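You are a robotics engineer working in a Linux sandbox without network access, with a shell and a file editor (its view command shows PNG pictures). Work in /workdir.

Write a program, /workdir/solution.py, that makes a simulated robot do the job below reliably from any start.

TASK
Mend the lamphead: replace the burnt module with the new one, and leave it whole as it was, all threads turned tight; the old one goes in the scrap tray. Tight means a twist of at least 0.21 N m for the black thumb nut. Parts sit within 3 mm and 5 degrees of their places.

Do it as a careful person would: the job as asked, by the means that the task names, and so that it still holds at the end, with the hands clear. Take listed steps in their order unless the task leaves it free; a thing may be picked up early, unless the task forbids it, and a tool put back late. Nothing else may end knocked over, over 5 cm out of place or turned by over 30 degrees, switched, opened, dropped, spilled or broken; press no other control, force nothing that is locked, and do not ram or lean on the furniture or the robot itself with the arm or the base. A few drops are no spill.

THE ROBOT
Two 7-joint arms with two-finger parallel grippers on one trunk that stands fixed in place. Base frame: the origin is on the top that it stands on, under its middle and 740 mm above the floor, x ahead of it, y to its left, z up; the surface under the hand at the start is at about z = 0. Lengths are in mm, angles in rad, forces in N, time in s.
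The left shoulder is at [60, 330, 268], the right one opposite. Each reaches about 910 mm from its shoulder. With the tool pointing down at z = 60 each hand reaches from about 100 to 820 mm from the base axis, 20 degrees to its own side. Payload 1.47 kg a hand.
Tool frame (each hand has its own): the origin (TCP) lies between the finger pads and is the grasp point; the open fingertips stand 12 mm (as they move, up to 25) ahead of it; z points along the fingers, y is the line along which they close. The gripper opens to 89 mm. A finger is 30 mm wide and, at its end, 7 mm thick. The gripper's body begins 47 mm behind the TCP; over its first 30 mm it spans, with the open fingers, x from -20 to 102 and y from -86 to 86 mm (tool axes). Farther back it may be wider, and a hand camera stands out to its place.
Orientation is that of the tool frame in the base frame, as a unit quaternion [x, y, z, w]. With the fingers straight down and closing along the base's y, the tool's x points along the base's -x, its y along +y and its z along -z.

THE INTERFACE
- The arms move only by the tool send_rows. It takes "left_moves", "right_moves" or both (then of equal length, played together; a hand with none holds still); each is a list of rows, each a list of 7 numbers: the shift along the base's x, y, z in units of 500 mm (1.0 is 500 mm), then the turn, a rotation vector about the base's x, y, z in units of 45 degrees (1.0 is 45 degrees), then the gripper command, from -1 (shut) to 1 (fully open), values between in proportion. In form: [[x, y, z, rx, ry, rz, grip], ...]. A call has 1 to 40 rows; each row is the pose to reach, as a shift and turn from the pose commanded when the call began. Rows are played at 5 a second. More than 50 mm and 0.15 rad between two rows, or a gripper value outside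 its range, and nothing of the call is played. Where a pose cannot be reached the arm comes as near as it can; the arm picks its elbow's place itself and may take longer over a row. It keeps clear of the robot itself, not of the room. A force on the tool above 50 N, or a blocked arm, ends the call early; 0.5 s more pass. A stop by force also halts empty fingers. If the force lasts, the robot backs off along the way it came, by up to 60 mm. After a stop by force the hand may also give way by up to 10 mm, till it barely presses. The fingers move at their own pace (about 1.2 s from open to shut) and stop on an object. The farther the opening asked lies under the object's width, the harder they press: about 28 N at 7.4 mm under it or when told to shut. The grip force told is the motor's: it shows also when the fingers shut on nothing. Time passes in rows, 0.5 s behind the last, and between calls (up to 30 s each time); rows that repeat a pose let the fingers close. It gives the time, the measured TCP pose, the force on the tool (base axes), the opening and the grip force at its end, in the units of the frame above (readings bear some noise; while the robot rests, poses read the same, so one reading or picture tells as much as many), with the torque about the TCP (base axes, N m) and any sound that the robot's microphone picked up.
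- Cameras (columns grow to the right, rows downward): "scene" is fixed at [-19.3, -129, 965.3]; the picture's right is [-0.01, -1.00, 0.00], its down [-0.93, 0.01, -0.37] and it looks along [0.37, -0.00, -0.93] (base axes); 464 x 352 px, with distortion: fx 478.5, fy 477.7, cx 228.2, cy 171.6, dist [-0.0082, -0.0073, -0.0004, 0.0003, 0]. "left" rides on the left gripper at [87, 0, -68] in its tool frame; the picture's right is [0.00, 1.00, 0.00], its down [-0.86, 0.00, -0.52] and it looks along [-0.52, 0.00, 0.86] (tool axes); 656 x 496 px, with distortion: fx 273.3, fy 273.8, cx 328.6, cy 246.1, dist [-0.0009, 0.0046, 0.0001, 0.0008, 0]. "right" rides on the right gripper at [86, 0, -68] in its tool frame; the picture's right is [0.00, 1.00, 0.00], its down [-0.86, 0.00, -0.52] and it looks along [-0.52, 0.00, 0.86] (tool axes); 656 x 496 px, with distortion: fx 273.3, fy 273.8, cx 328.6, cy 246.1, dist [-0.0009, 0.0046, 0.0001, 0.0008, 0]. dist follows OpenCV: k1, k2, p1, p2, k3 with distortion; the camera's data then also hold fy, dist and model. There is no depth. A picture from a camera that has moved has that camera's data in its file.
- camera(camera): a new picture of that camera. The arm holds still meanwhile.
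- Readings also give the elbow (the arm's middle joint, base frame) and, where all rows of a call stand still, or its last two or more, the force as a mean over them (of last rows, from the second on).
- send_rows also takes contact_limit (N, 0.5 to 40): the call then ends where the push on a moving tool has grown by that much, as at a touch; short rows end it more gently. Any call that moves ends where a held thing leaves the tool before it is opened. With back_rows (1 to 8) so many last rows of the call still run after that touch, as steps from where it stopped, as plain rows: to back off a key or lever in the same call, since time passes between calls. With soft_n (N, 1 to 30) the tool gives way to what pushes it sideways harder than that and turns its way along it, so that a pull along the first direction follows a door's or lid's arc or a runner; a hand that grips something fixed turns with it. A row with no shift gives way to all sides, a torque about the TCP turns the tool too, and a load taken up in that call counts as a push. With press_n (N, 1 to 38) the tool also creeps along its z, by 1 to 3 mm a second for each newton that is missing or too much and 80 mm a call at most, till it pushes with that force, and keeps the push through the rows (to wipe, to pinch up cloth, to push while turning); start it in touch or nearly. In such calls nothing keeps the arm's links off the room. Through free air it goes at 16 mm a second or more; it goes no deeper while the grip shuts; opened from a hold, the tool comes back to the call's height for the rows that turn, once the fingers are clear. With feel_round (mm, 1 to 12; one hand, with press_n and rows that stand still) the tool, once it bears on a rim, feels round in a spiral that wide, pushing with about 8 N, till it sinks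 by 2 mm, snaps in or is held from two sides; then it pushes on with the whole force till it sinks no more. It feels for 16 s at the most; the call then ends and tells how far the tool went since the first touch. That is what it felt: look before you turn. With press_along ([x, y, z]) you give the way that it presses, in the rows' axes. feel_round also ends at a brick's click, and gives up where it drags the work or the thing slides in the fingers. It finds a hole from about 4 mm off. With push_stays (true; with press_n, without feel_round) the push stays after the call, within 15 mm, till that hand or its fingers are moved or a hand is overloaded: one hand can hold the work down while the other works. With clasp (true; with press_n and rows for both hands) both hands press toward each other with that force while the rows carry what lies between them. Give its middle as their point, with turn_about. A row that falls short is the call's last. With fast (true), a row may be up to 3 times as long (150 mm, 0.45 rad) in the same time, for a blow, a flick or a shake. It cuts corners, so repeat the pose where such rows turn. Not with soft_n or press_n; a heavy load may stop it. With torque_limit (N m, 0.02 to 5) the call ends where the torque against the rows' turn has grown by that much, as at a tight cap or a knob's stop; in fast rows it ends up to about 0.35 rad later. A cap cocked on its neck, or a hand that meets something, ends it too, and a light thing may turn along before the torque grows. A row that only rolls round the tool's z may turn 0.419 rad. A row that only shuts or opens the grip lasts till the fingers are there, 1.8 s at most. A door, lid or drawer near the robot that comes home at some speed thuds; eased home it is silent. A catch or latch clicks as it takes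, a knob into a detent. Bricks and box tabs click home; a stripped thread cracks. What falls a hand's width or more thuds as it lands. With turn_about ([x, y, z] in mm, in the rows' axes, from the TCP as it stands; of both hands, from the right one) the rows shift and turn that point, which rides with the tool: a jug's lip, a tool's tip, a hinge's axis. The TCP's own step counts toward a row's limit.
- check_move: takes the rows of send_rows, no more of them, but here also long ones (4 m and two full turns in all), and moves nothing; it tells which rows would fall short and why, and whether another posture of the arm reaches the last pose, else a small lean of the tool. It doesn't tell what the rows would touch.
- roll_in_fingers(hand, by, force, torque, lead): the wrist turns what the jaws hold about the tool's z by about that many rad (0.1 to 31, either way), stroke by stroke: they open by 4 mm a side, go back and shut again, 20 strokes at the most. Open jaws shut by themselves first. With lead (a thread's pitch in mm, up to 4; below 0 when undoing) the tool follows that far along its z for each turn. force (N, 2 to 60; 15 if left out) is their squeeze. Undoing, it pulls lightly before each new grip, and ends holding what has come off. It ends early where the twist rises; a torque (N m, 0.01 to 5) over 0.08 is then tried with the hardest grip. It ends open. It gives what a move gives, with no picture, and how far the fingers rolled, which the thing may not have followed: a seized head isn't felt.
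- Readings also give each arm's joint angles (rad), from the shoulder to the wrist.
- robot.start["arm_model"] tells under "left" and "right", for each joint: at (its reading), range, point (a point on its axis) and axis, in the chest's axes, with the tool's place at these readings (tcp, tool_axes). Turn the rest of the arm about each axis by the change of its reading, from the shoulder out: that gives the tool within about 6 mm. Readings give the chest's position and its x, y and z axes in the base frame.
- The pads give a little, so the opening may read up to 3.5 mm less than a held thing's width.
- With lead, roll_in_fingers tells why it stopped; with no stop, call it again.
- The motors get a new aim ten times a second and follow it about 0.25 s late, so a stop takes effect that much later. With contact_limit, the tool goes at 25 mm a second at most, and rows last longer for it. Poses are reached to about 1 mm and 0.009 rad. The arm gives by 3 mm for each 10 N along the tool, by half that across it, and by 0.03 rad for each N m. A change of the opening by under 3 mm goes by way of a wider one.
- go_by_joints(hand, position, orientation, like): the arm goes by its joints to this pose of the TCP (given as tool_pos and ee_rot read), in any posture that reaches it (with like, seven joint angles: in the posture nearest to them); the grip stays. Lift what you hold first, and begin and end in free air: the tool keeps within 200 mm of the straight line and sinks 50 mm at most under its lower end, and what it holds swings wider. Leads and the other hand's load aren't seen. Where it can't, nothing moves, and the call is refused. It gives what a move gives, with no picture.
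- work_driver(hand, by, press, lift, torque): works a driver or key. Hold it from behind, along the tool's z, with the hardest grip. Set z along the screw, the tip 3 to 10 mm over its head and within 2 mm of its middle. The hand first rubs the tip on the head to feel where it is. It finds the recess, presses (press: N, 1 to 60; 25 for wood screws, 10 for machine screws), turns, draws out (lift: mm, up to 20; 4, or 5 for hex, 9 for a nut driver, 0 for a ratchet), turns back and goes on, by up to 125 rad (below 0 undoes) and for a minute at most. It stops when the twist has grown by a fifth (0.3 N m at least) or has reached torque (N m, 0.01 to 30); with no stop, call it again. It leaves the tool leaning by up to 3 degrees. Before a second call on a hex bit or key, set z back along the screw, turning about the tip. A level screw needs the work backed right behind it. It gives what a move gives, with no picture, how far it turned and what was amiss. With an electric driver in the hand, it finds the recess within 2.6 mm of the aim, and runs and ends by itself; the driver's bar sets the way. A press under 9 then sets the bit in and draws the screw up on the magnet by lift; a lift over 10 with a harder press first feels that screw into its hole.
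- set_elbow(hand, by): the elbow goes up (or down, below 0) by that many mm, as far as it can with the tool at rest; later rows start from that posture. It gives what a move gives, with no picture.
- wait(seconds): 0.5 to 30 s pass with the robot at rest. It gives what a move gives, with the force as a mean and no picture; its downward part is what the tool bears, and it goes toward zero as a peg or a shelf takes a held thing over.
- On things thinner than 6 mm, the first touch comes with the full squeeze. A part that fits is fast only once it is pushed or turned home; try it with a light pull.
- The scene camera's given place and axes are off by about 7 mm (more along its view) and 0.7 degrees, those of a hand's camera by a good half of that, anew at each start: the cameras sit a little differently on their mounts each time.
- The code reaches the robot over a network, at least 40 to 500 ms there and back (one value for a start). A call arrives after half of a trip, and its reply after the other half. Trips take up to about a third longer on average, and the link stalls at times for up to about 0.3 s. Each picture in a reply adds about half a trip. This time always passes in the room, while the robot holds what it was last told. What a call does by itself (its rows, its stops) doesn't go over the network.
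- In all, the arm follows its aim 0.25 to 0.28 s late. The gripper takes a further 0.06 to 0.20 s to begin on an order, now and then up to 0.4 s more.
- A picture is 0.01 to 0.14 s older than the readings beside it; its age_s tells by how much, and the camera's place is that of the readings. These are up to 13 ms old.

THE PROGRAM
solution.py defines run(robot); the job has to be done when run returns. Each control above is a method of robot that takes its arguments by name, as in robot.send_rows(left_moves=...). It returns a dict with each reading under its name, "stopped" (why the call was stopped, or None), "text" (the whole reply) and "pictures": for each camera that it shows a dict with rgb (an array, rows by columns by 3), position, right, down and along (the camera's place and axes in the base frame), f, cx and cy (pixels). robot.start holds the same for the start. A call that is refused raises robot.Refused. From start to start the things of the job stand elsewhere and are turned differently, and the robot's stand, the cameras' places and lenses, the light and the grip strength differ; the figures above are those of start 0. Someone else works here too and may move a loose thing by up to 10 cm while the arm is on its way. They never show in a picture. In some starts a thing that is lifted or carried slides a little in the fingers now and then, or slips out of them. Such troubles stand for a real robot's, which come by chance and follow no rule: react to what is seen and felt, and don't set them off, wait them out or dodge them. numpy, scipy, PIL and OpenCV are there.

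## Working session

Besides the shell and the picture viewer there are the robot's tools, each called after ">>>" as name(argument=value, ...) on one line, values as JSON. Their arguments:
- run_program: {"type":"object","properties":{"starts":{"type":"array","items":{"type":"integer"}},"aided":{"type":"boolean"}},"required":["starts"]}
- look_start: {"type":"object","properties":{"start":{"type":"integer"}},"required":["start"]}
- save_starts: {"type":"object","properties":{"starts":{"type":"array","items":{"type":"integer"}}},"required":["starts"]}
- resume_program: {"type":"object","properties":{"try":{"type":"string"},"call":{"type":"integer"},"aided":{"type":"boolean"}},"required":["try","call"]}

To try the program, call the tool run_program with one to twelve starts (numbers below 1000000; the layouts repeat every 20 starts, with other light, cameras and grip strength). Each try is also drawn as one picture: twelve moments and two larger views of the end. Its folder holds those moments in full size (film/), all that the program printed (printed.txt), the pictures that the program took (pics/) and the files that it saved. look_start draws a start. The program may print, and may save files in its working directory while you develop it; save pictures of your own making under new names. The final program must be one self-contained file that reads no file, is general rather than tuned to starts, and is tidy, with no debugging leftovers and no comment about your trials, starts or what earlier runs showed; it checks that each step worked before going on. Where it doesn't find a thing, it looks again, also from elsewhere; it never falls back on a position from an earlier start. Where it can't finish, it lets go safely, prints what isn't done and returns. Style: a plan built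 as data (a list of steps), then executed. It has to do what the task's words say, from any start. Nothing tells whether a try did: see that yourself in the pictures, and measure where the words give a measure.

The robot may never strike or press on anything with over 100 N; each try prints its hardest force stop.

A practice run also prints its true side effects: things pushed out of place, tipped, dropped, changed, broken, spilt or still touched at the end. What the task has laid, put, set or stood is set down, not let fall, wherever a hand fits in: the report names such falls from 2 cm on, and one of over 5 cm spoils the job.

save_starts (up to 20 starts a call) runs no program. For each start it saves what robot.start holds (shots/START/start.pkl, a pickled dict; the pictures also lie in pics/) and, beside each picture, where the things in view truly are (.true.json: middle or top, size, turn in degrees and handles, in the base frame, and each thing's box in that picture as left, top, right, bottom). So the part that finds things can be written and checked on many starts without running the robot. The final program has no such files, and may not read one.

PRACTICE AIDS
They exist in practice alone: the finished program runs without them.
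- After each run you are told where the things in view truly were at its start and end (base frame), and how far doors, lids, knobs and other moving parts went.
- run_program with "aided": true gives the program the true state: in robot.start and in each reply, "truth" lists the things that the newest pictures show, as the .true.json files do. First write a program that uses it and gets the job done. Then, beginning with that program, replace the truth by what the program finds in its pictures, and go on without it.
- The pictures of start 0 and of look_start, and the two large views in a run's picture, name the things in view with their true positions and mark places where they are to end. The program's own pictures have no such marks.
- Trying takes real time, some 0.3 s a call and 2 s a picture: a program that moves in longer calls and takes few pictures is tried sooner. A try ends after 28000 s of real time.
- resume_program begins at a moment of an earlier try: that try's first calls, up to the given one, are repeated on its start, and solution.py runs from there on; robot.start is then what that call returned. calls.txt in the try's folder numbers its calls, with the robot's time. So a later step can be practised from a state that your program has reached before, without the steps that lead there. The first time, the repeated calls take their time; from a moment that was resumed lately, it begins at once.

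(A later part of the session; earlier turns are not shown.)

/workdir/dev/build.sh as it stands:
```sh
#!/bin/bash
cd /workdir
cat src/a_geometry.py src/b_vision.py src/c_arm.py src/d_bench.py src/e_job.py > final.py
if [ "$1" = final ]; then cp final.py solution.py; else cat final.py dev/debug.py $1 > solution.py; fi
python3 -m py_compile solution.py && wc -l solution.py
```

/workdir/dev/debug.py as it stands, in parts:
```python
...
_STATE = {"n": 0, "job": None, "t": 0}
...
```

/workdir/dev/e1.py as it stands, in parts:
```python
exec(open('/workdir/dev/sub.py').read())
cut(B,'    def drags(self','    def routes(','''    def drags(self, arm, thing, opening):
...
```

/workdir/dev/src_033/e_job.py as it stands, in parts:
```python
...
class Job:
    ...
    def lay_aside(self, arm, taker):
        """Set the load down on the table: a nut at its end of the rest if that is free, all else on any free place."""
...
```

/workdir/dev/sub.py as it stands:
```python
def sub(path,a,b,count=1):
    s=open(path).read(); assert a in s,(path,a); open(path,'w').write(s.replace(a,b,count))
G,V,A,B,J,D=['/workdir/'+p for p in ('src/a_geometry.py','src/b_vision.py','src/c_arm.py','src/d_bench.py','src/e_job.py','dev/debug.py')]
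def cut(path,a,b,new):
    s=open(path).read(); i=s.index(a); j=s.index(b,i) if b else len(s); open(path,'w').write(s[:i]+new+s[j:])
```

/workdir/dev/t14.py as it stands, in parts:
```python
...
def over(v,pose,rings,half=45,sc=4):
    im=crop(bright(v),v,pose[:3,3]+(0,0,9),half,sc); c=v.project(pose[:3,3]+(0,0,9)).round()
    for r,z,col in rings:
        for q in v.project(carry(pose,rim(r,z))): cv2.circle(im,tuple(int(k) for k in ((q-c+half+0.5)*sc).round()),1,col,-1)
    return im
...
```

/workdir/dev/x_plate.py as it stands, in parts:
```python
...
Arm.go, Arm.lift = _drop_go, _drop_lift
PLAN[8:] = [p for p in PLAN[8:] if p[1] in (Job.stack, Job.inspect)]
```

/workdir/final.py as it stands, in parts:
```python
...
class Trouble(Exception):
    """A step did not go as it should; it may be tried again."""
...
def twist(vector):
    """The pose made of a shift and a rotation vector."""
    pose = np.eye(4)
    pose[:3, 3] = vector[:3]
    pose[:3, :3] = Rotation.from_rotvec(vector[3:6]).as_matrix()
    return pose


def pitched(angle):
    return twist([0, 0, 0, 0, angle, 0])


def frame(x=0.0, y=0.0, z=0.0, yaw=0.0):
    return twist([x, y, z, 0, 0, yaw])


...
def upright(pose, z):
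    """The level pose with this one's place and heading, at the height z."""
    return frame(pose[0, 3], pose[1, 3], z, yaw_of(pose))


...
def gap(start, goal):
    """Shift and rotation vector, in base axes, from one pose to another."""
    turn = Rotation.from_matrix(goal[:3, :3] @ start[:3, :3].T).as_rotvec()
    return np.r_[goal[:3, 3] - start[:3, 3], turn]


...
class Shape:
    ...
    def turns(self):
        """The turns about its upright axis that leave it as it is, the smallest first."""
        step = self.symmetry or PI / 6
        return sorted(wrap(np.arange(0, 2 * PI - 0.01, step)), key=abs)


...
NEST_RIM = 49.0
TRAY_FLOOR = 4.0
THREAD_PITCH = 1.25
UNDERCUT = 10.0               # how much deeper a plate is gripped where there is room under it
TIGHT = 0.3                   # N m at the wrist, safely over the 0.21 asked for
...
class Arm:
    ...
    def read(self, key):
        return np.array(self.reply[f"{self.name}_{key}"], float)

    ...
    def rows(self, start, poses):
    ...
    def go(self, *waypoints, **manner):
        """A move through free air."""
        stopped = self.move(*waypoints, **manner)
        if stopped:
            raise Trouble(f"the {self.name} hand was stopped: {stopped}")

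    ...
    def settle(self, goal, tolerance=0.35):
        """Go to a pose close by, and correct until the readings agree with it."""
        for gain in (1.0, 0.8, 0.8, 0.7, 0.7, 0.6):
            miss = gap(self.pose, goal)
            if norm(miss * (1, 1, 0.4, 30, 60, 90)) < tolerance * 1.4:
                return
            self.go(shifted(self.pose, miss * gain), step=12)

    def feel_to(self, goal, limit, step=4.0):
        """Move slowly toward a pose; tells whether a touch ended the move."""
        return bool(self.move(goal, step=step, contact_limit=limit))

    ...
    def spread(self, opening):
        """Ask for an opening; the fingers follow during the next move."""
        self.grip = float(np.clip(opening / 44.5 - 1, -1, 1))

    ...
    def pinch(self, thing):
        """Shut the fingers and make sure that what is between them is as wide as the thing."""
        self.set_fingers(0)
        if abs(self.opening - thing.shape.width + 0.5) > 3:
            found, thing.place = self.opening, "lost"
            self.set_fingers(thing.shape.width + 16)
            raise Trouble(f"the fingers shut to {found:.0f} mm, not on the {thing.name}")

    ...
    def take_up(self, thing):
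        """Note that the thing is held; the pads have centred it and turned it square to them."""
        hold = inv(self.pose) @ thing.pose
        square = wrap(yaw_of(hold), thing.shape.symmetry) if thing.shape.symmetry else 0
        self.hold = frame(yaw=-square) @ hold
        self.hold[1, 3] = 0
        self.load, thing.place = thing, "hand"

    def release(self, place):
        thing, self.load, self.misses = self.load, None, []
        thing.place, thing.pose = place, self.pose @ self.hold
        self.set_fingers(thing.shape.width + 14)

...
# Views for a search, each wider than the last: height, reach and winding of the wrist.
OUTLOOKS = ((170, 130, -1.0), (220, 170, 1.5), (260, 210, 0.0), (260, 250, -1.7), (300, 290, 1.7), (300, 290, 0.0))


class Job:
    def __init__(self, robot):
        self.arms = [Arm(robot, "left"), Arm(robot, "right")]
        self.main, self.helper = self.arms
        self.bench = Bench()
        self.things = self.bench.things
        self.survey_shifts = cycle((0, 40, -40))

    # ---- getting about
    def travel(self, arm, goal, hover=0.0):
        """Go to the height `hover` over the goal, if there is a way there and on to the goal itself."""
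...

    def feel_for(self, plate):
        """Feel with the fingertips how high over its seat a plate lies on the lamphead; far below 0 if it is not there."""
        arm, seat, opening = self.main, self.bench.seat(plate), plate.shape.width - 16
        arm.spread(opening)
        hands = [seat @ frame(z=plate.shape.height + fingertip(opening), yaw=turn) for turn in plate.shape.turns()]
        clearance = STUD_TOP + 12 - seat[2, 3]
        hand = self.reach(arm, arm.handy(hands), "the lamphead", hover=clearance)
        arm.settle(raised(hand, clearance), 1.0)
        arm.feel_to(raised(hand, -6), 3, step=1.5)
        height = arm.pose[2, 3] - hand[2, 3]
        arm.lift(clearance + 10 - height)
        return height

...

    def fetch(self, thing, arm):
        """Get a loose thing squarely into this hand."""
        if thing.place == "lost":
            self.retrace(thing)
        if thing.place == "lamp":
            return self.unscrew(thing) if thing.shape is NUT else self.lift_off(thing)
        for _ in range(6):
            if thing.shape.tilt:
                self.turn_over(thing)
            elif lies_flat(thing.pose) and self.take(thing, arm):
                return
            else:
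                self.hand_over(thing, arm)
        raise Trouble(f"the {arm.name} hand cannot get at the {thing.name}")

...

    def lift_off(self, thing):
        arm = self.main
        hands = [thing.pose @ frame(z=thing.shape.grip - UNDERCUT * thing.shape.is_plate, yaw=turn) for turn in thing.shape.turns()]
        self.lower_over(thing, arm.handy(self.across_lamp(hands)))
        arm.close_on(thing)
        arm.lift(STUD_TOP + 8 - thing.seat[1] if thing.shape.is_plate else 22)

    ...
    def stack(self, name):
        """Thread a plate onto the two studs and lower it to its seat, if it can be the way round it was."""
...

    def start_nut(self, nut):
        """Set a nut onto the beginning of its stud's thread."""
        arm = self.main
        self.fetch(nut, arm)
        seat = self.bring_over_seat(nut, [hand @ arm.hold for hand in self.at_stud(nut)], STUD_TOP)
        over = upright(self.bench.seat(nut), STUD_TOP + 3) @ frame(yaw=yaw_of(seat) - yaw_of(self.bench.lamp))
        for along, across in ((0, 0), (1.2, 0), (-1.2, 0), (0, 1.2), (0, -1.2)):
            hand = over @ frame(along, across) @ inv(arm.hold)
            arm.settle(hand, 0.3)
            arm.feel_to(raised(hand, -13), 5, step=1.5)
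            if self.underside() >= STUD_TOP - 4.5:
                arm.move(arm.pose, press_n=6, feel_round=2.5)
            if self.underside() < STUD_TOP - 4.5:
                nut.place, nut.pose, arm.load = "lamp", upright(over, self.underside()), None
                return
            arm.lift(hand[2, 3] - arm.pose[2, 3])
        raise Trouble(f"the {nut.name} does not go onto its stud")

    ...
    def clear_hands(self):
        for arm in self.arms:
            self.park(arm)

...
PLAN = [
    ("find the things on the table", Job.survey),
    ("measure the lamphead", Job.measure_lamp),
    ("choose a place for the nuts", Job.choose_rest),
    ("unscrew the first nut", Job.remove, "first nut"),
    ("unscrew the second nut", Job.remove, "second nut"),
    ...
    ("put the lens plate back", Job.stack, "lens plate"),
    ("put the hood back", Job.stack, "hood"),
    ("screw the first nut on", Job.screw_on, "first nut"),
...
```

```bash
cd /workdir; grep -h feel_for runs/03*/log.txt | cut -c1-80; cat > dev/e2.py <<'E'
exec(open('/workdir/dev/sub.py').read())
sub(G,'''TRAY_FLOOR = 4.0
''','''TRAY_FLOOR = 4.0
DOME = 5.0                    # how far the lenses stand out of their plate
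''')
cut(J,'    def feel_for(self, plate):','        arm.spread(opening)','''    def feel_for(self, plate, opening=34):
        """Feel with the fingertips how high over its seat a plate lies on the lamphead; far below 0 if it is not there."""
        arm, seat = self.main, self.bench.seat(plate)
''')
sub(J,'''    def fetch(self, thing, arm):''','''    def pass_over(self, giver, taker):
        """Pass a plate to the other hand, which takes it from below and so turns it over."""
        thing, stands = giver.load, {arm: frame(320, 220 * arm.side, 420, arm.side * PI / 2) for arm in self.arms}
        taker.spread(thing.shape.width + 24)
        if not all(self.travel(arm, stands[arm]) for arm in (giver, taker)):
            raise Trouble("the hands find no way to meet")
        try:
            giver.go(frame(y=-220 * giver.side) @ stands[giver] @ pitched(PI / 2), step=20)
            grasp = giver.pose @ frame(-55, 0, 2 * giver.hold[2, 3] + thing.shape.height) @ UPSIDE_DOWN
            taker.go(grasp @ frame(z=70), step=20)
            taker.settle(grasp @ frame(z=40), 0.7)
            if taker.feel_to(grasp, 4):
                raise Trouble(f"the fingers met something beside the {thing.name}")
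            taker.pinch(thing)
            giver.release("lost")
            thing.pose = thing.pose @ frame(z=thing.shape.height) @ UPSIDE_DOWN
            taker.take_up(thing)
        finally:
            for arm in sorted(self.arms, key=lambda arm: arm.load is not None):
                arm.go(arm.pose @ frame(z=60), stands[arm], step=20)

    def fetch(self, thing, arm):''')
sub(J,'''    def start_nut(self, nut):''','''    def face_up(self, name):
        """Feel for the lenses on top of their plate. If a fall has left it upside down, turn it over and put it back."""
        thing = self.things[name]
        if thing.place != "lamp":
            self.stack(name)
        if self.feel_for(thing, opening=0) < DOME / 2:
            self.lift_off(thing)
            self.pass_over(self.main, self.helper)
            raise Trouble(f"the {name} lay upside down and has been turned over")

    def start_nut(self, nut):''')
sub(J,'''    ("put the hood back"''','''    ("check that the lenses point up", Job.face_up, "lens plate"),
    ("put the hood back"''')
sub(J,'''class Job:''','''class Job:''')
sub(J,'''(300, 290, 0.0))
''','''(300, 290, 0.0))
UPSIDE_DOWN = twist([0, 0, 0, PI, 0, 0])
''')
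E
python3 dev/e2.py; cat > dev/x_meet.py <<'E'

def _meet(job):
    for giver, taker in (job.arms, job.arms[::-1]):
        job.clear_hands()
        stands = {arm: frame(320, 220 * arm.side, 420, arm.side * PI / 2) for arm in job.arms}
        giver.spread(50); taker.spread(74)
        print([job.travel(arm, stands[arm]) for arm in (giver, taker)])
        giver.go(frame(y=-220 * giver.side) @ stands[giver] @ pitched(PI / 2), step=20)
        for off in (55, -55, 70, -70, 45):
            grasp = giver.pose @ frame(-off, 0, -17.6) @ UPSIDE_DOWN
            print(off, job.arms[0].robot.check_move(**taker.rows(taker.pose, [grasp @ frame(z=70), grasp]))["text"][:250])
        grasp = giver.pose @ frame(-55, 0, -17.6) @ UPSIDE_DOWN
        taker.go(grasp @ frame(z=70), step=20)
        taker.settle(grasp @ frame(z=40), 0.7)
        print(taker.feel_to(grasp, 4), gap(grasp, taker.pose).round(2), [(a.read("joint angles").round(1).tolist(), a.read("elbow").round().tolist()) for a in job.arms])
        taker.robot.camera(camera="scene")
        for arm in (giver, taker): arm.go(arm.pose @ frame(z=60), stands[arm], step=20)
def _up(job):
    for arm in job.arms: arm.go(upright(arm.pose, 380))
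PLAN[:] = [("up", _up), ("meet", _meet)]
ATTEMPTS = 1
E
dev/build.sh dev/x_meet.py
```

```text
[652] feel_for . hood -> -0.23 
[727] feel_for . lens plate -> -0.13 
[650] feel_for . hood -> -0.33 
[688] feel_for . lens plate -> -0.33 
[755] feel_for . reflector -> 0.13 
[878] feel_for . hood -> -0.03 
[918] feel_for . hood -> -5.03 
[1016] feel_for . reflector -> -0.17 
[726] feel_for . reflector -> -0.07 
[679] feel_for . lens plate -> -0.23 
[680] feel_for . lens plate -> 19.27 
[909] feel_for . lens plate -> 26.47 
[937] feel_for . lens plate -> 16.57 
[1007] feel_for . reflector -> 0.03 
[771] feel_for . reflector -> -0.17 
[680] feel_for . lens plate -> -0.13 
1819 solution.py
```

>>> run_program(starts=[1], aided=true)

```text
start 1: the program ran to its end; ended at 134 s after 60 calls; force stops 0; side effects: none; picture: runs/034_start1/film.png
truly, at the start (base frame, mm): module middle [200.0, -6.0, 51.0], turned -90.0 degrees; module middle [200.0, -50.0, 51.0], turned -90.0 degrees; module middle [162.0, -257.0, 6.0], turned 21.0 degrees; reflector block middle [200.0, -50.0, 64.0], turned -90.0 degrees; lens plate middle [200.0, -50.0, 77.0], turned -90.0 degrees; lamp hood middle [200.0, -50.0, 84.0], turned -90.0 degrees; black thumb nut middle [200.0, 30.0, 99.0], turned -90.0 degrees; black thumb nut middle [200.0, -130.0, 99.0], turned -90.0 degrees; burnt module middle [200.0, -94.0, 51.0], turned -90.0 degrees; scrap top [320.0, 220.0, 4.0], turned -90.0 degrees; lamphead leaflet middle [404.0, -137.0, 133.0], turned -86.0 degrees; scrap tray middle [320.0, 220.0, 15.0], turned -90.0 degrees
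truly, at the end (base frame, mm): module middle [200.0, -6.0, 51.0], turned -90.0 degrees; module middle [200.0, -50.0, 51.0], turned -90.0 degrees; module middle [162.0, -257.0, 6.0], turned 21.0 degrees; reflector block middle [200.0, -50.0, 64.0], turned -90.0 degrees; lens plate middle [200.0, -50.0, 77.0], turned -90.0 degrees; lamp hood middle [200.0, -50.0, 84.0], turned -90.0 degrees; black thumb nut middle [200.0, 30.0, 99.0], turned -90.0 degrees; black thumb nut middle [200.0, -130.0, 99.0], turned -90.0 degrees; burnt module middle [200.0, -94.0, 51.0], turned -90.0 degrees; scrap top [320.0, 220.0, 4.0], turned -90.0 degrees; lamphead leaflet middle [404.0, -137.0, 133.0], turned -86.0 degrees; scrap tray middle [320.0, 220.0, 15.0], turned -90.0 degrees
[True, True]
55 every row is in reach
-55 every row is in reach
70 every row is in reach
-70 every row is in reach
45 every row is in reach
False [-0.29 -0.5  -0.7   0.    0.    0.01] [([0.8, -0.7, -0.3, 2.7, 1.7, 1.0, -2.1], [-30.0, 443.0, 526.0]), ([1.2, -0.9, -0.5, 2.6, 1.4, 0.7, -1.9], [10.0, -521.0, 489.0])]
[True, True]
55 every row is in reach
-55 every row is in reach
70 every row is in reach
-70 every row is in reach
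45 every row is in reach
False [-0.08 -0.55  0.12  0.   -0.   -0.  ] [([0.7, -0.7, -0.3, 2.6, 1.6, 1.0, -1.9], [-49.0, 452.0, 516.0]), ([1.3, -0.9, -0.6, 2.7, 1.5, 0.6, -2.1], [44.0, -531.0, 485.0])]
Done: the lamphead is mended, both nuts are tight and the burnt module is in the scrap tray.
```

```bash
cd /workdir; ls runs/034_start1/pics | head; grep -n "def pass_over" -A24 src/e_job.py
```

```text
000_left.json
000_left.png
000_right.json
000_right.png
000_scene.json
000_scene.png
036_scene.json
036_scene.png
075_scene.json
075_scene.png
250:    def pass_over(self, giver, taker):
251-        """Pass a plate to the other hand, which takes it from below and so turns it over."""
252-        thing, stands = giver.load, {arm: frame(320, 220 * arm.side, 420, arm.side * PI / 2) for arm in self.arms}
253-        taker.spread(thing.shape.width + 24)
254-        if not all(self.travel(arm, stands[arm]) for arm in (giver, taker)):
255-            raise Trouble("the hands find no way to meet")
256-        try:
257-            giver.go(frame(y=-220 * giver.side) @ stands[giver] @ pitched(PI / 2), step=20)
258-            grasp = giver.pose @ frame(-55, 0, 2 * giver.hold[2, 3] + thing.shape.height) @ UPSIDE_DOWN
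259-            taker.go(grasp @ frame(z=70), step=20)
260-            taker.settle(grasp @ frame(z=40), 0.7)
261-            if taker.feel_to(grasp, 4):
262-                raise Trouble(f"the fingers met something beside the {thing.name}")
263-            taker.pinch(thing)
264-            giver.release("lost")
265-            thing.pose = thing.pose @ frame(z=thing.shape.height) @ UPSIDE_DOWN
266-            taker.take_up(thing)
267-        finally:
268-            for arm in sorted(self.arms, key=lambda arm: arm.load is not None):
269-                arm.go(arm.pose @ frame(z=60), stands[arm], step=20)
270-
271-    def fetch(self, thing, arm):
272-        """Get a loose thing squarely into this hand."""
273-        if thing.place == "lost":
274-            self.retrace(thing)
```

View /workdir/runs/034_start1/film.png

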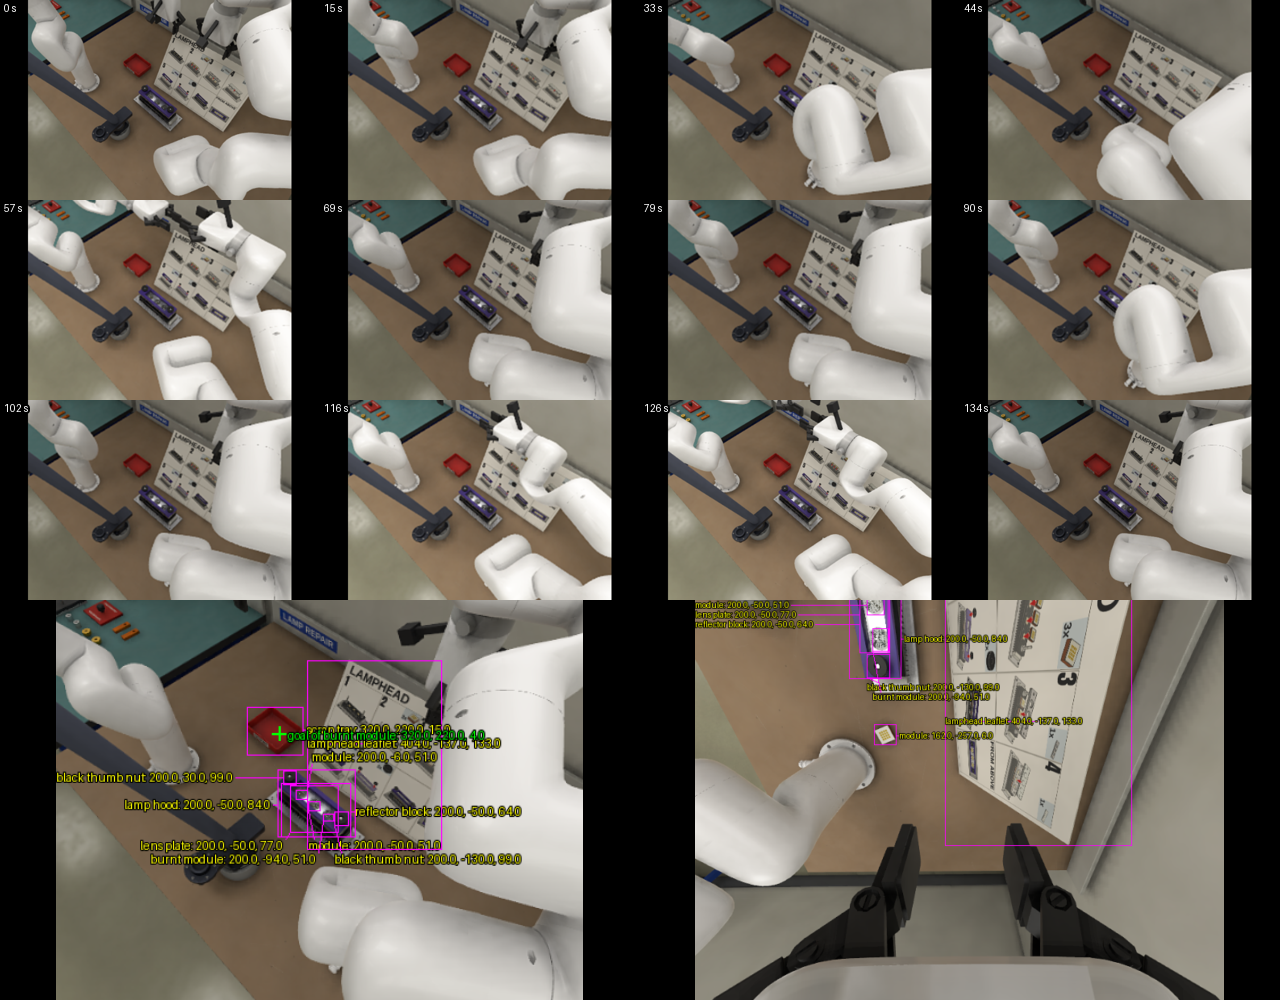

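```bash
cd /workdir; sed -i 's/frame(320, 220 \* arm.side, 420, arm.side/frame(320, 220 * arm.side, 390, arm.side/' src/e_job.py; cat > dev/x_flip.py <<'E'

def _flip(job):
    t = job.things["lens plate"]
    if not _STATE.get("flipped"):
        print("dome before", job.feel_for(t, 0))
        job.lift_off(t); job.pass_over(job.main, job.helper); _STATE["flipped"] = 1
        job.lay_aside(job.helper, job.main)
PLAN[6:] = [("flip", _flip)] + [p for p in PLAN if p[1] is Job.face_up]
E
dev/build.sh dev/x_flip.py
```

```text
1806 solution.py
```

>>> run_program(starts=[1,3,9,14], aided=true)

```text
start 1: the program ran to its end; ended at 1192 s after 441 calls; force stops 0; side effects: none; picture: runs/035_start1/film.png
truly, at the start (base frame, mm): module middle [200.0, -6.0, 51.0], turned -90.0 degrees; module middle [200.0, -50.0, 51.0], turned -90.0 degrees; module middle [162.0, -257.0, 6.0], turned 21.0 degrees; reflector block middle [200.0, -50.0, 64.0], turned -90.0 degrees; lens plate middle [200.0, -50.0, 77.0], turned -90.0 degrees; lamp hood middle [200.0, -50.0, 84.0], turned -90.0 degrees; black thumb nut middle [200.0, 30.0, 99.0], turned -90.0 degrees; black thumb nut middle [200.0, -130.0, 99.0], turned -90.0 degrees; burnt module middle [200.0, -94.0, 51.0], turned -90.0 degrees; scrap top [320.0, 220.0, 4.0], turned -90.0 degrees; lamphead leaflet middle [404.0, -137.0, 133.0], turned -86.0 degrees; scrap tray middle [320.0, 220.0, 15.0], turned -90.0 degrees
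truly, at the end (base frame, mm): module middle [200.0, -6.0, 51.0], turned -90.0 degrees; module middle [200.0, -50.0, 51.0], turned -90.0 degrees; module middle [162.0, -257.0, 6.0], turned 21.0 degrees; reflector block middle [200.0, -50.0, 64.0], turned -90.0 degrees; lens plate middle [200.0, -49.0, 77.0], turned -90.0 degrees; lamp hood middle [439.0, -580.0, 6.0], turned 150.0 degrees; black thumb nut middle [571.0, -522.0, 9.0], turned -75.0 degrees; black thumb nut middle [432.0, -440.0, 9.0], turned 157.0 degrees; burnt module middle [200.0, -94.0, 51.0], turned -90.0 degrees; lamphead leaflet middle [404.0, -137.0, 133.0], turned -86.0 degrees; scrap tray middle [320.0, 220.0, 15.0], turned -90.0 degrees
dome before 3.5999999999999943
[735] flip: the lens plate met something on the way down
[950] check that the lenses point up: the lens plate lay upside down and has been turned over
[1011] check that the lenses point up: the right hand fell short of its goal
[1042] check that the lenses point up: the lens plate slipped out of the fingers
Done: the lamphead is mended, both nuts are tight and the burnt module is in the scrap tray.

start 3: the program ran to its end; ended at 979 s after 319 calls; force stops 0; side effects: none; picture: runs/035_start3/film.png
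truly, at the start (base frame, mm): module middle [300.0, 94.0, 51.0], turned -90.0 degrees; module middle [300.0, 50.0, 51.0], turned -90.0 degrees; module middle [240.0, -145.0, 6.0], turned 31.0 degrees; reflector block middle [300.0, 50.0, 64.0], turned -90.0 degrees; lens plate middle [300.0, 50.0, 77.0], turned -90.0 degrees; lamp hood middle [300.0, 50.0, 84.0], turned -90.0 degrees; black thumb nut middle [300.0, 130.0, 99.0], turned -90.0 degrees; black thumb nut middle [300.0, -30.0, 99.0], turned -90.0 degrees; burnt module middle [300.0, 6.0, 51.0], turned -90.0 degrees; scrap top [403.0, 12.0, 4.0], turned 96.0 degrees; lamphead leaflet middle [579.0, 64.0, 133.0], turned -90.0 degrees; scrap tray middle [403.0, 12.0, 15.0], turned 96.0 degrees
truly, at the end (base frame, mm): module middle [300.0, 94.0, 51.0], turned -90.0 degrees; module middle [300.0, 50.0, 51.0], turned -90.0 degrees; module middle [240.0, -145.0, 6.0], turned 31.0 degrees; reflector block middle [300.0, 50.0, 64.0], turned -90.0 degrees; lens plate middle [300.0, 49.0, 77.0], turned -90.0 degrees; lamp hood middle [500.0, 440.0, 6.0], turned -90.0 degrees; black thumb nut middle [360.0, 421.0, 9.0], turned 135.0 degrees; black thumb nut middle [360.0, 260.0, 9.0], turned -68.0 degrees; burnt module middle [300.0, 6.0, 51.0], turned -90.0 degrees; scrap top [403.0, 12.0, 4.0], turned 96.0 degrees; scrap tray middle [403.0, 12.0, 15.0], turned 96.0 degrees; lamphead leaflet middle [579.0, 64.0, 133.0], turned -90.0 degrees
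dome before 3.799999999999997
[858] check that the lenses point up: the lens plate lay upside down and has been turned over
Done: the lamphead is mended, both nuts are tight and the burnt module is in the scrap tray.

start 9: the program ran to its end; ended at 1077 s after 310 calls; force stops 0; side effects: none; picture: runs/035_start9/film.png
truly, at the start (base frame, mm): module middle [300.0, -156.0, 51.0], turned -90.0 degrees; module middle [300.0, -200.0, 51.0], turned -90.0 degrees; module middle [149.0, -214.0, 6.0], turned -124.0 degrees; reflector block middle [300.0, -200.0, 64.0], turned -90.0 degrees; lens plate middle [300.0, -200.0, 77.0], turned -90.0 degrees; lamp hood middle [300.0, -200.0, 84.0], turned -90.0 degrees; black thumb nut middle [300.0, -120.0, 99.0], turned -90.0 degrees; black thumb nut middle [300.0, -280.0, 99.0], turned -90.0 degrees; burnt module middle [300.0, -244.0, 51.0], turned -90.0 degrees; scrap top [420.0, 70.0, 4.0], turned -90.0 degrees; lamphead leaflet middle [556.0, -304.0, 133.0], turned -86.0 degrees; scrap tray middle [420.0, 70.0, 15.0], turned -90.0 degrees
truly, at the end (base frame, mm): module middle [300.0, -156.0, 51.0], turned -90.0 degrees; module middle [300.0, -200.0, 51.0], turned -90.0 degrees; module middle [149.0, -214.0, 6.0], turned -124.0 degrees; reflector block middle [300.0, -200.0, 64.0], turned -90.0 degrees; lens plate middle [301.0, -201.0, 77.0], turned -90.0 degrees; lamp hood middle [219.0, -579.0, 6.0], turned -90.0 degrees; black thumb nut middle [360.0, -561.0, 9.0], turned 15.0 degrees; black thumb nut middle [361.0, -399.0, 9.0], turned 75.0 degrees; burnt module middle [300.0, -244.0, 51.0], turned -90.0 degrees; scrap top [420.0, 70.0, 4.0], turned -90.0 degrees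; lamphead leaflet middle [556.0, -304.0, 133.0], turned -86.0 degrees; scrap tray middle [420.0, 70.0, 15.0], turned -90.0 degrees; strap clamp middle [379.0, 800.0, 5.0], turned 0.0 degrees
dome before 3.700000000000003
[941] check that the lenses point up: the lens plate lay upside down and has been turned over
Done: the lamphead is mended, both nuts are tight and the burnt module is in the scrap tray.

start 14: the program ran to its end; ended at 1190 s after 416 calls; force stops 0; side effects: none; picture: runs/035_start14/film.png
truly, at the start (base frame, mm): module middle [250.0, -106.0, 51.0], turned -90.0 degrees; module middle [250.0, -150.0, 51.0], turned -90.0 degrees; module middle [334.0, -302.0, 6.0], turned -67.0 degrees; reflector block middle [250.0, -150.0, 64.0], turned -90.0 degrees; lens plate middle [250.0, -150.0, 77.0], turned -90.0 degrees; lamp hood middle [250.0, -150.0, 84.0], turned -90.0 degrees; black thumb nut middle [250.0, -70.0, 99.0], turned -90.0 degrees; black thumb nut middle [250.0, -230.0, 99.0], turned -90.0 degrees; burnt module middle [250.0, -194.0, 51.0], turned -90.0 degrees; scrap top [370.0, 120.0, 4.0], turned -90.0 degrees; lamphead leaflet middle [549.0, -209.0, 133.0], turned -88.0 degrees; scrap tray middle [370.0, 120.0, 15.0], turned -90.0 degrees
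truly, at the end (base frame, mm): module middle [250.0, -106.0, 51.0], turned -90.0 degrees; module middle [250.0, -150.0, 51.0], turned -90.0 degrees; module middle [334.0, -302.0, 6.0], turned -67.0 degrees; reflector block middle [250.0, -150.0, 64.0], turned -90.0 degrees; lens plate middle [250.0, -149.0, 77.0], turned -90.0 degrees; lamp hood middle [200.0, -601.0, 6.0], turned -91.0 degrees; black thumb nut middle [342.0, -400.0, 9.0], turned 67.0 degrees; burnt module middle [250.0, -194.0, 51.0], turned -90.0 degrees; scrap top [370.0, 120.0, 4.0], turned -90.0 degrees; lamphead leaflet middle [549.0, -209.0, 133.0], turned -88.0 degrees; scrap tray middle [370.0, 120.0, 15.0], turned -90.0 degrees
dome before 3.799999999999997
[849] check that the lenses point up: the lens plate slipped out of the fingers
[1058] check that the lenses point up: the lens plate lay upside down and has been turned over
Done: the lamphead is mended, both nuts are tight and the burnt module is in the scrap tray.
```

```bash
cd /workdir; grep -h feel_for runs/035*/log.txt | cut -c1-80; cat dev/lg.sh; dev/lg.sh 035_start1 712 765 210
```

```text
[653] feel_for . lens plate 0 -> 3.60 
[901] feel_for . lens plate -> -0.60 
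[1192] feel_for . lens plate -> 3.60 
[641] feel_for . lens plate 0 -> 3.80 
[836] feel_for . lens plate -> -0.90 
[868] feel_for . lens plate -> -0.13 
[1001] feel_for . lens plate -> -0.90 
[1190] feel_for . lens plate -> 3.60 
[636] feel_for . lens plate 0 -> 3.80 
[806] feel_for . lens plate -> -0.80 
[979] feel_for . lens plate -> 3.50 
[687] feel_for . lens plate 0 -> 3.70 
[885] feel_for . lens plate -> -1.00 
[1077] feel_for . lens plate -> 3.60 
#!/bin/bash
# lg.sh run from to : compact log
awk -v a=$2 -v b=$3 '{t=substr($1,2,length($1)-2)+0; if(t>=a&&t<=b)print}' /workdir/runs/$1/log.txt | sed -E 's/ j\[[^]]*\]//; s/stopped in row [0-9]+ \((left|right) hand\): the force on the tool changed by as much as was asked; the commanded pose now lies on the row.s line, as far along as the tool got/TOUCH/; s/ STOP .*//; s/ l-?0\.0,-?0\.0//g; s/(left|right) //; s/black thumb nut/nut/g; s/\.0([],y])/\1/g' | cut -c1-${4:-200}
[718] move (330,-600,380.0 y90.0) -> None  @(329.2,-600.8,380.3 y90.1 l0.4,-0.2) op64.0 F[0.9, -0.3, 0.4]
[731] move (440.1,275,59.5 y-90.0 l-0.4,0.3) -> None  @(439.6,274,58.9 y-89.8 l-0.2,0.3) op49.7 F[0.2, -0.2, 0.6]
[731] look 25 (439.6,274,58.9 y-89.8 l-0.2,0.3) lens plate[440, 220, 43]y-90.0t177
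[731] refine [view25] glass (439.7,219,44.9 y-89.8 l0.3,0.1) . -> [(439.7,214.1,42.2 y-89.8 l0.3,-7.8) 0.71] 
[731] refine [view25] glass (439.7,219,34.9 y-89.8 l0.3,0.1) . -> [(439.7,213.9,41.5 y-89.7 l0.3,-7.4) 0.70] 
[731] check_hold . -> True  hold(60,0,-16.3 y0.1 l0.4,-8.2)
[733] move (440.2,277.1,58.9 y-90.1 l-0.4,8.2) -> None  @(440.6,277.4,59.7 y-90.2 l-0.7,7.9) op49.7 F[-0.1, -0.2, 0.3]
[735] move (440.2,277.1,32.6 y-90.1 l-0.4,8.2) -> TOUCH  @(439.3,277.2,41.0 y-89.9 l-0.3,7.8) op49.7 F[-0.7, -0.3, 0.4]
[735] !!!!! flip the lens plate met something on the way down
[735] ===== free the hands
[737] move (439.3,277.2,66.0 y-89.9 l-0.3,7.8) -> None  @(440.4,277,65.6 y-89.8 l-0.6,8.2) op49.7 F[-0.3, 0.3, -0.4]
[741] move (560.2,237.1,61.3 y-90.1 l-0.4,8.2) -> None  @(561.4,237.2,62.0 y-89.8 l-0.6,8.2) op49.7 F[0.4, 0.1, 0.3]
[741] look 26 (561.4,237.2,62.0 y-89.8 l-0.6,8.2) lens plate[561, 186, 39]y-90.0t169
[741] refine [view26] glass (561.4,180.1,37.3 y-89.8 l-0.1,0.0) . -> [(561.4,180,43.9 y-89.9 l-0.1,-5.1) 0.63] 
[741] refine [view26] glass (561.4,180.1,27.3 y-89.8 l-0.1,0.0) . -> [(561.3,182.1,20.3 y-89.9 l-0.1,10.8) 1.00] 
[741] check_hold . -> True  hold(60.4,0.2,-33.4 y0.0 l0.4,2.6)
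[743] move (560.1,241.9,62.0 y-90.0 l-0.4,-2.6) -> None  @(559.3,243.3,61.0 y-90.3 l-0.1,-2.4) op49.7 F[-0.2, -1.3, -0.1]
[745] move (560.1,241.9,37.6 y-90.0 l-0.4,-2.6) -> None  @(558.6,241.5,37.1 y-90.3 l-0.6,-2.5) op49.7 F[-0.5, -0.8, -0.6]
[748] move (560.1,241.9,26.6 y-90.0 l-0.4,-2.6) -> None  @(560.9,241.4,26.7 y-89.8 l-0.2,-2.7) op49.7 F[0.7, 0, 0.1]
[749] set_fingers 64 -> None  @(561.1,241.4,26.7 y-89.8 l-0.7,-3.1) op64.1 F[0, 0.2, 0.9]
[750] move (561.1,241.4,78.7 y-89.8 l-0.7,-3.1) -> None  @(559.6,241.7,80.7 y-89.8 l-0.7,-3.1) op64.1 F[-0.1, -0.5, 0.2]
[750] look 27 (559.6,241.7,80.7 y-89.8 l-0.7,-3.1) lens plate[561, 187, 7]y-90.0t180
[750] search [view27] glass (561.1,179.5,0.0 y-89.8) 60 . -> [(555.8,184.1,0.0 y-90.1) 0.92] 
[750] refine [view27] glass (555.8,184.1,0.0 y-90.1) . 10 False -> [(556.2,188.6,2.9 y-90.0) 1.00] 
[750] sight . lens plate view27 60 -> True (556.2,188.6,0.0 y-90.0)glass tilt0.0
[750] ===== flip
[750] ===== check that the lenses point up
[757] move (330,600,380.0 y-90.0) -> None  @(331,598,377.1 y-90.0 l0.2,0.4) op64.1 F[-0.6, -0.7, -1.2]
[762] move (476.3,-471.9,180.0 y161.2) -> None  @(474.5,-471,179.7 y161.4 l0.2,0.0) op64.0 F[-1, 0.5, -0.1]
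[762] look 28 (474.5,-471,179.7 y161.4 l0.2,0.0) lens plate[561, 187, 7]y-90.0t180 lamp hood[439, -580, 6]y150.0t0 nut[570, -521, 9]y-75.0t0
[762] search [view28] dark (569.6,-521.4,0.0 y-89.7) 110 . -> [(572.4,-520.6,0.0 y-89.7) 0.96] 
[762] refine [view28] dark (572.4,-520.6,0.0 y-89.7) . 10 False -> [(569.6,-520.4,-0.0 y-89.7) 1.00] 
[762] fit_nut [view28] dark (569.6,-520.4,0.0 y-89.7) -> [(569.9,-521.2,0.0 y-90.0) 0.76] 
[762] fit_nut [view28] dark0.7 (569.6,-520.4,0.0 y-89.7) -> [(572.9,-522.5,0.0 y155.0) 0.63] 
[762] fit_nut [view28] dark1.6 (569.6,-520.4,0.0 y-89.7) -> [(571.9,-521.9,0.0 y151.4) 0.57] 
[762] fit_nut [view28] dark3.1 (569.6,-520.4,0.0 y-89.7) -> [(569.8,-521.2,0.0 y-101.3) 0.69] 
[762] sight . first nut view28 110 -> True (569.6,-520.4,0.0 y-89.7)dark tilt0.0
[762] sight . second nut view28 110 -> False (277.9,-521.1,0.0 y-119.7)dark tilt0.0
```

```bash
cd /workdir; dev/lg.sh 035_start1 985 1045 230 | grep -v search; echo; dev/lg.sh 035_start14 835 852 230 | grep -v search
```

```text
[987] move (330,600,380.0 y-90.0) -> None  @(329.3,601.9,380.0 y-89.7 l-0.2,-0.4) op64.1 F[0.3, 0.4, -0.3]
[991] move (476.3,-471.9,180.0 y161.2) -> None  @(474.8,-473,181.0 y161.4 l0.2,0.2) op63.9 F[-0.1, 0.2, -0.2]
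[991] look 43 (474.8,-473,181.0 y161.4 l0.2,0.2) lamp hood[439, -580, 6]y150.0t0 nut[570, -521, 9]y-75.0t0 nut[432, -440, 9]y157.0t0
[991] refine [view43] dark (572.4,-521.6,0.0 y-89.7) . 10 False -> [(569.7,-520.5,-0.0 y-89.7) 1.00] 
[991] fit_nut [view43] dark (569.7,-520.5,0.0 y-89.7) -> [(570,-521,0.0 y11.2) 0.75] 
[991] fit_nut [view43] dark0.7 (569.7,-520.5,0.0 y-89.7) -> [(572.4,-523.2,0.0 y136.3) 0.62] 
[991] fit_nut [view43] dark1.6 (569.7,-520.5,0.0 y-89.7) -> [(571.6,-522,0.0 y150.2) 0.56] 
[991] fit_nut [view43] dark3.1 (569.7,-520.5,0.0 y-89.7) -> [(570,-521,0.0 y168.7) 0.68] 
[991] sight . first nut view43 110 -> True (569.7,-520.5,0.0 y-89.7)dark tilt0.0
[991] refine [view43] dark (434.9,-441.4,0.0 y-89.8) . 10 False -> [(431.9,-440.4,-0.0 y-89.8) 1.00] 
[991] fit_nut [view43] dark (431.9,-440.4,0.0 y-89.8) -> [(432,-440.3,0.0 y28.1) 0.85] 
[991] fit_nut [view43] dark0.7 (431.9,-440.4,0.0 y-89.8) -> [(435.8,-440.7,0.0 y176.0) 0.67] 
[991] fit_nut [view43] dark1.6 (431.9,-440.4,0.0 y-89.8) -> [(433.8,-441.1,0.0 y155.6) 0.65] 
[991] fit_nut [view43] dark3.1 (431.9,-440.4,0.0 y-89.8) -> [(431.5,-440.1,0.0 y-90.0) 0.61] 
[991] sight . second nut view43 110 -> True (431.9,-440.4,0.0 y-89.8)dark tilt0.0
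[991] check_rest . -> True 
[1001] move (147.3,165.3,65.3 y179.7) -> None  @(148.8,165.9,65.0 y179.5 l-0.2,-0.0) op71.8 F[-0.4, -0.5, 0]
[1001] look 44 (148.8,165.9,65.0 y179.5 l-0.2,-0.0) lens plate[95, 153, 7]y180.0t0
[1001] refine [view44] glass (95.9,154,0.0 y179.4) . 10 False -> [(95.3,153.5,-0.0 y179.9) 1.00] 
[1001] sight . lens plate view44 110 -> True (95.3,153.5,0.0 y179.9)glass tilt0.0
[1001]   no way (95.3,153.5,85.3 y179.9) 6 right hand would fall short: row 3, 4, 6 (row 3: the arm would meet the other arm; short by 29.0 mm and 0.0 rad; no clear posture reaches the last pose from here; it does
[1001]   no way (95.3,153.5,85.3 y179.9) 12 right hand would fall short: row 12 (row 12: the arm would meet the other arm; short by 16.0 mm and 0.0 rad; no clear posture reaches the last pose from here; it does wit
[1001]   no way (95.3,153.5,85.3 y179.9) 20 right hand would fall short: row 17, 20 (row 17: the arm would meet the other arm; short by 21.0 mm and 0.0 rad; no clear posture reaches the last pose from here; it does
[1011] move (95.3,153.5,65.3 y-0.1) -> TROUBLE  @(113.2,158.4,64.6 y-15.3 l0.1,-0.2) op71.8 F[-0.7, 0.4, 0.6] right hand out of reach, approached as far as the arm can: row 11 (row 11: the arm would meet the other arm; short by 2.
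[1011] !!!!! check that the lenses point up the hand fell short of its goal
[1011] ===== free the hands
[1011]   no way (113.2,158.4,89.6 y-15.3 l0.1,-0.2) 1 right hand would fall short: row 1 (row 1: the arm would meet the other arm; short by 25.0 mm and 0.0 rad; no clear posture reaches the last pose from here; it does with 
[1011] ===== check that the lenses point up
[1020] move (476.3,-471.9,180.0 y161.2) -> None  @(477.2,-470.5,178.4 y161.4 l-0,0.1) op71.8 F[0.5, 0.2, -0.9]
[1020] look 45 (477.2,-470.5,178.4 y161.4 l-0,0.1) lamp hood[439, -580, 6]y150.0t0 nut[570, -521, 9]y-75.0t0 nut[432, -440, 9]y157.0t0
[1020] refine [view45] dark (572.5,-521.7,0.0 y-89.7) . 10 False -> [(569.9,-520.5,-0.0 y-89.7) 1.00] 
[1020] fit_nut [view45] dark (569.9,-520.5,0.0 y-89.7) -> [(570.2,-521.2,0.0 y-90.0) 0.78] 
[1020] fit_nut [view45] dark0.7 (569.9,-520.5,0.0 y-89.7) -> [(573.2,-522.7,0.0 y152.7) 0.62] 
[1020] fit_nut [view45] dark1.6 (569.9,-520.5,0.0 y-89.7) -> [(572,-522.1,0.0 y150.5) 0.57] 
[1020] fit_nut [view45] dark3.1 (569.9,-520.5,0.0 y-89.7) -> [(570.1,-521.2,0.0 y-101.3) 0.71] 
[1020] sight . first nut view45 110 -> True (569.9,-520.5,0.0 y-89.7)dark tilt0.0
[1020] refine [view45] dark (434.7,-441.6,0.0 y-89.8) . 10 False -> [(432.7,-440.3,-0.0 y-89.8) 1.00] 
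[1020] fit_nut [view45] dark (432.7,-440.3,0.0 y-89.8) -> [(432.8,-440.3,0.0 y-106.9) 0.88] 
[1020] fit_nut [view45] dark0.7 (432.7,-440.3,0.0 y-89.8) -> [(435.7,-442.8,0.0 y135.7) 0.65] 
[1020] fit_nut [view45] dark1.6 (432.7,-440.3,0.0 y-89.8) -> [(434.4,-441,0.0 y151.0) 0.64] 
[1020] fit_nut [view45] dark3.1 (432.7,-440.3,0.0 y-89.8) -> [(432.4,-440,0.0 y22.5) 0.61] 
[1020] sight . second nut view45 110 -> True (432.7,-440.3,0.0 y-89.8)dark tilt0.0
[1020] check_rest . -> True 
[1031] move (60.3,153.6,65.3 y179.9) -> None  @(59.2,148.1,64.9 y179.5 l-0.2,0.3) op71.8 F[-0.9, -0.1, -0.5]
[1031] look 46 (59.2,148.1,64.9 y179.5 l-0.2,0.3) lens plate[95, 153, 7]y180.0t0
[1031] refine [view46] glass (82,154.2,0.0 y179.5) . 10 False -> [(85.7,153.5,0.0 y179.9) 0.79] 
[1031] sight . lens plate view46 110 -> True (85.7,153.5,0.0 y179.9)glass tilt0.0
[1033] move (50.7,153.5,65.3 y179.9) -> None  @(52.6,154.9,65.8 y180.0 l0.2,-0.1) op71.8 F[0.2, 0.2, 0]
[1033] look 47 (52.6,154.9,65.8 y180.0 l0.2,-0.1) lens plate[95, 153, 7]y180.0t0
[1033] refine [view47] glass (88.4,152.1,0.0 y179.6) . 10 False -> [(95.9,153.5,0.0 y179.9) 1.00] 
[1033] sight . lens plate view47 110 -> True (95.9,153.5,0.0 y179.9)glass tilt0.0
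[1035] move (60.9,153.6,65.3 y179.9) -> None  @(60.5,154.7,65.0 y179.9 l-0.2,-0.5) op71.8 F[0, -1, 0.5]
[1035] look 48 (60.5,154.7,65.0 y179.9 l-0.2,-0.5) lens plate[95, 153, 7]y180.0t0
[1035] refine [view48] glass (88.6,152.1,0.0 y179.5) . 10 False -> [(95.3,153.4,0.0 y179.8) 1.00] 
[1035] sight . lens plate view48 110 -> True (95.3,153.4,0.0 y179.8)glass tilt0.0
[1037] move (60.3,153.5,45.3 y179.8) -> None  @(60.1,153.9,46.6 y180.0 l-0.2,0.3) op71.8 F[0.4, -0.7, -0.2]
[1039] move (60.3,153.5,23.3 y179.8) -> None  @(59.7,155.3,23.1 y179.5 l0.2,0.1) op71.8 F[0.1, -0.3, 0.7]
[1041] set_fingers 0 -> None  @(59.7,155.1,23.0 y179.5 l0.2,0.1) op49.8 F[-0.9, -0.2, -0.4]
[1041] look 49 (59.7,155.1,23.0 y179.5 l0.2,0.1) lens plate[96, 155, 7]y179.0t0
[1041] refine [view49] glass (95.3,154.7,-0.0 y179.5) . -> [(97.7,154.6,0.4 y179.3 l0,-0.4) 1.00] 
[1041] check_hold . -> True  hold(-37.9,0.1,-22.7 y-0.3 l-0.2,-0.5)
[1042] move (59.7,155.1,35.0 y179.5 l0.2,0.1) -> TROUBLE  @(59.3,154.6,35.4 y179.5 l0.2,0.1) op40.5 F[0.5, -0.7, 0.9] 
[1042] !!!!! check that the lenses point up the lens plate slipped out of the fingers
[1042]    slip at (59.3,154.6,35.4 y179.5 l0.2,0.1) 40.5 None []
[1042]    lost lens plate (97.3,154.1,12.8 y179.3 l0,-0.4)
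[1042] ===== free the hands
[1044] move (59.3,154.6,60.4 y179.5 l0.2,0.1) -> stopped in row 3 (right hand): the held thing left the tool; the commanded pose is now the measured one  @(59.6,154.2,39.2 y179.5 l0.2,0.1) op0.0 F[0.7, -0.5, -0.1]

[836] move (250.8,-148.9,160.2 y-90.0) -> None  @(251.1,-149.8,160.2 y-90.0) op0.1 F[-0.3, 0, -0.2]
[836] feel_for . lens plate -> -0.90 
[839] move (250,-149.9,106.2 y-90.0) -> None  @(249.5,-149.8,106.0 y-90.0) op74.5 F[0.3, 0.5, -0.6]
[840] move (250,-149.9,103.3 y-90.0) -> None  @(250.5,-149.4,104.2 y-90.0) op74.5 F[0.1, 0.9, 0.1]
[841] move (250.1,-149.8,103.5 y-90.0) -> None  @(249.7,-149.9,103.3 y-90.0) op74.5 F[-0.4, 0.2, 0.1]
[844] move (250,-149.9,83.3 y-90.0) -> None  @(250,-150.3,82.8 y-90.0) op74.5 F[0.4, -0.4, -0.9]
[846] set_fingers 0 -> None  @(250.1,-150.3,83.0 y-89.7 l-0.2,0.0) op49.9 F[0.1, -0.2, 2.5]
[849] move (250.1,-150.3,125.0 y-89.7 l-0.2,0.0) -> TROUBLE  @(249.1,-150.3,125.1 y-89.7) op0.3 F[0, -0.4, 0.4]
[849] !!!!! check that the lenses point up the lens plate slipped out of the fingers
[849]    slip at (249.1,-150.3,125.1 y-89.7) 0.3 stopped in row 10 (hand): the held thing left the tool; the commanded pose is now the measured one []
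[849]    lost lens plate (249.1,-149.9,112.1 y-89.7 l0.2,0.0)
[849] ===== free the hands
[852] set_fingers 46 -> None  @(249.1,-150.3,125.1 y-89.7) op45.8 F[-0.4, 0.2, -0.4]
```

```bash
cd /workdir; cat > dev/e3.py <<'E'
exec(open('/workdir/dev/sub.py').read())
sub(J,'''giver.pose @ frame(-55, 0, 2 * giver.hold[2, 3] + thing.shape.height) @ UPSIDE_DOWN''','''giver.pose @ frame(*2 * (giver.hold @ frame(z=thing.shape.height / 2))[:3, 3]) @ UPSIDE_DOWN''')
sub(J,'''        """Pass a plate to the other hand, which takes it from below and so turns it over."""''','''        """Pass a plate that is held off its middle to the other hand, which takes it from below and so turns it over."""''')
sub(J,'''    def lift_off(self, thing):
        arm = self.main
        hands = [thing.pose @ frame(z=thing.shape.grip - UNDERCUT * thing.shape.is_plate, yaw=turn) for turn in thing.shape.turns()]
''','''    def lift_off(self, thing, off_middle=0.0):
        arm, grip = self.main, thing.shape.grip - UNDERCUT * thing.shape.is_plate
        hands = [thing.pose @ frame(yaw=turn) @ frame(off_middle, 0, grip) for turn in thing.shape.turns()]
''')
sub(J,'''< DOME / 2:
            self.lift_off(thing)''','''< DOME / 4:
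            self.lift_off(thing, off_middle=23)''')
E
python3 dev/e3.py; sed -i 's/p\[1\] in (Job.stack, Job.inspect)/p[1] in (Job.stack, Job.face_up, Job.inspect)/' dev/x_plate.py; dev/build.sh dev/x_plate.py
```

```text
1825 solution.py
```

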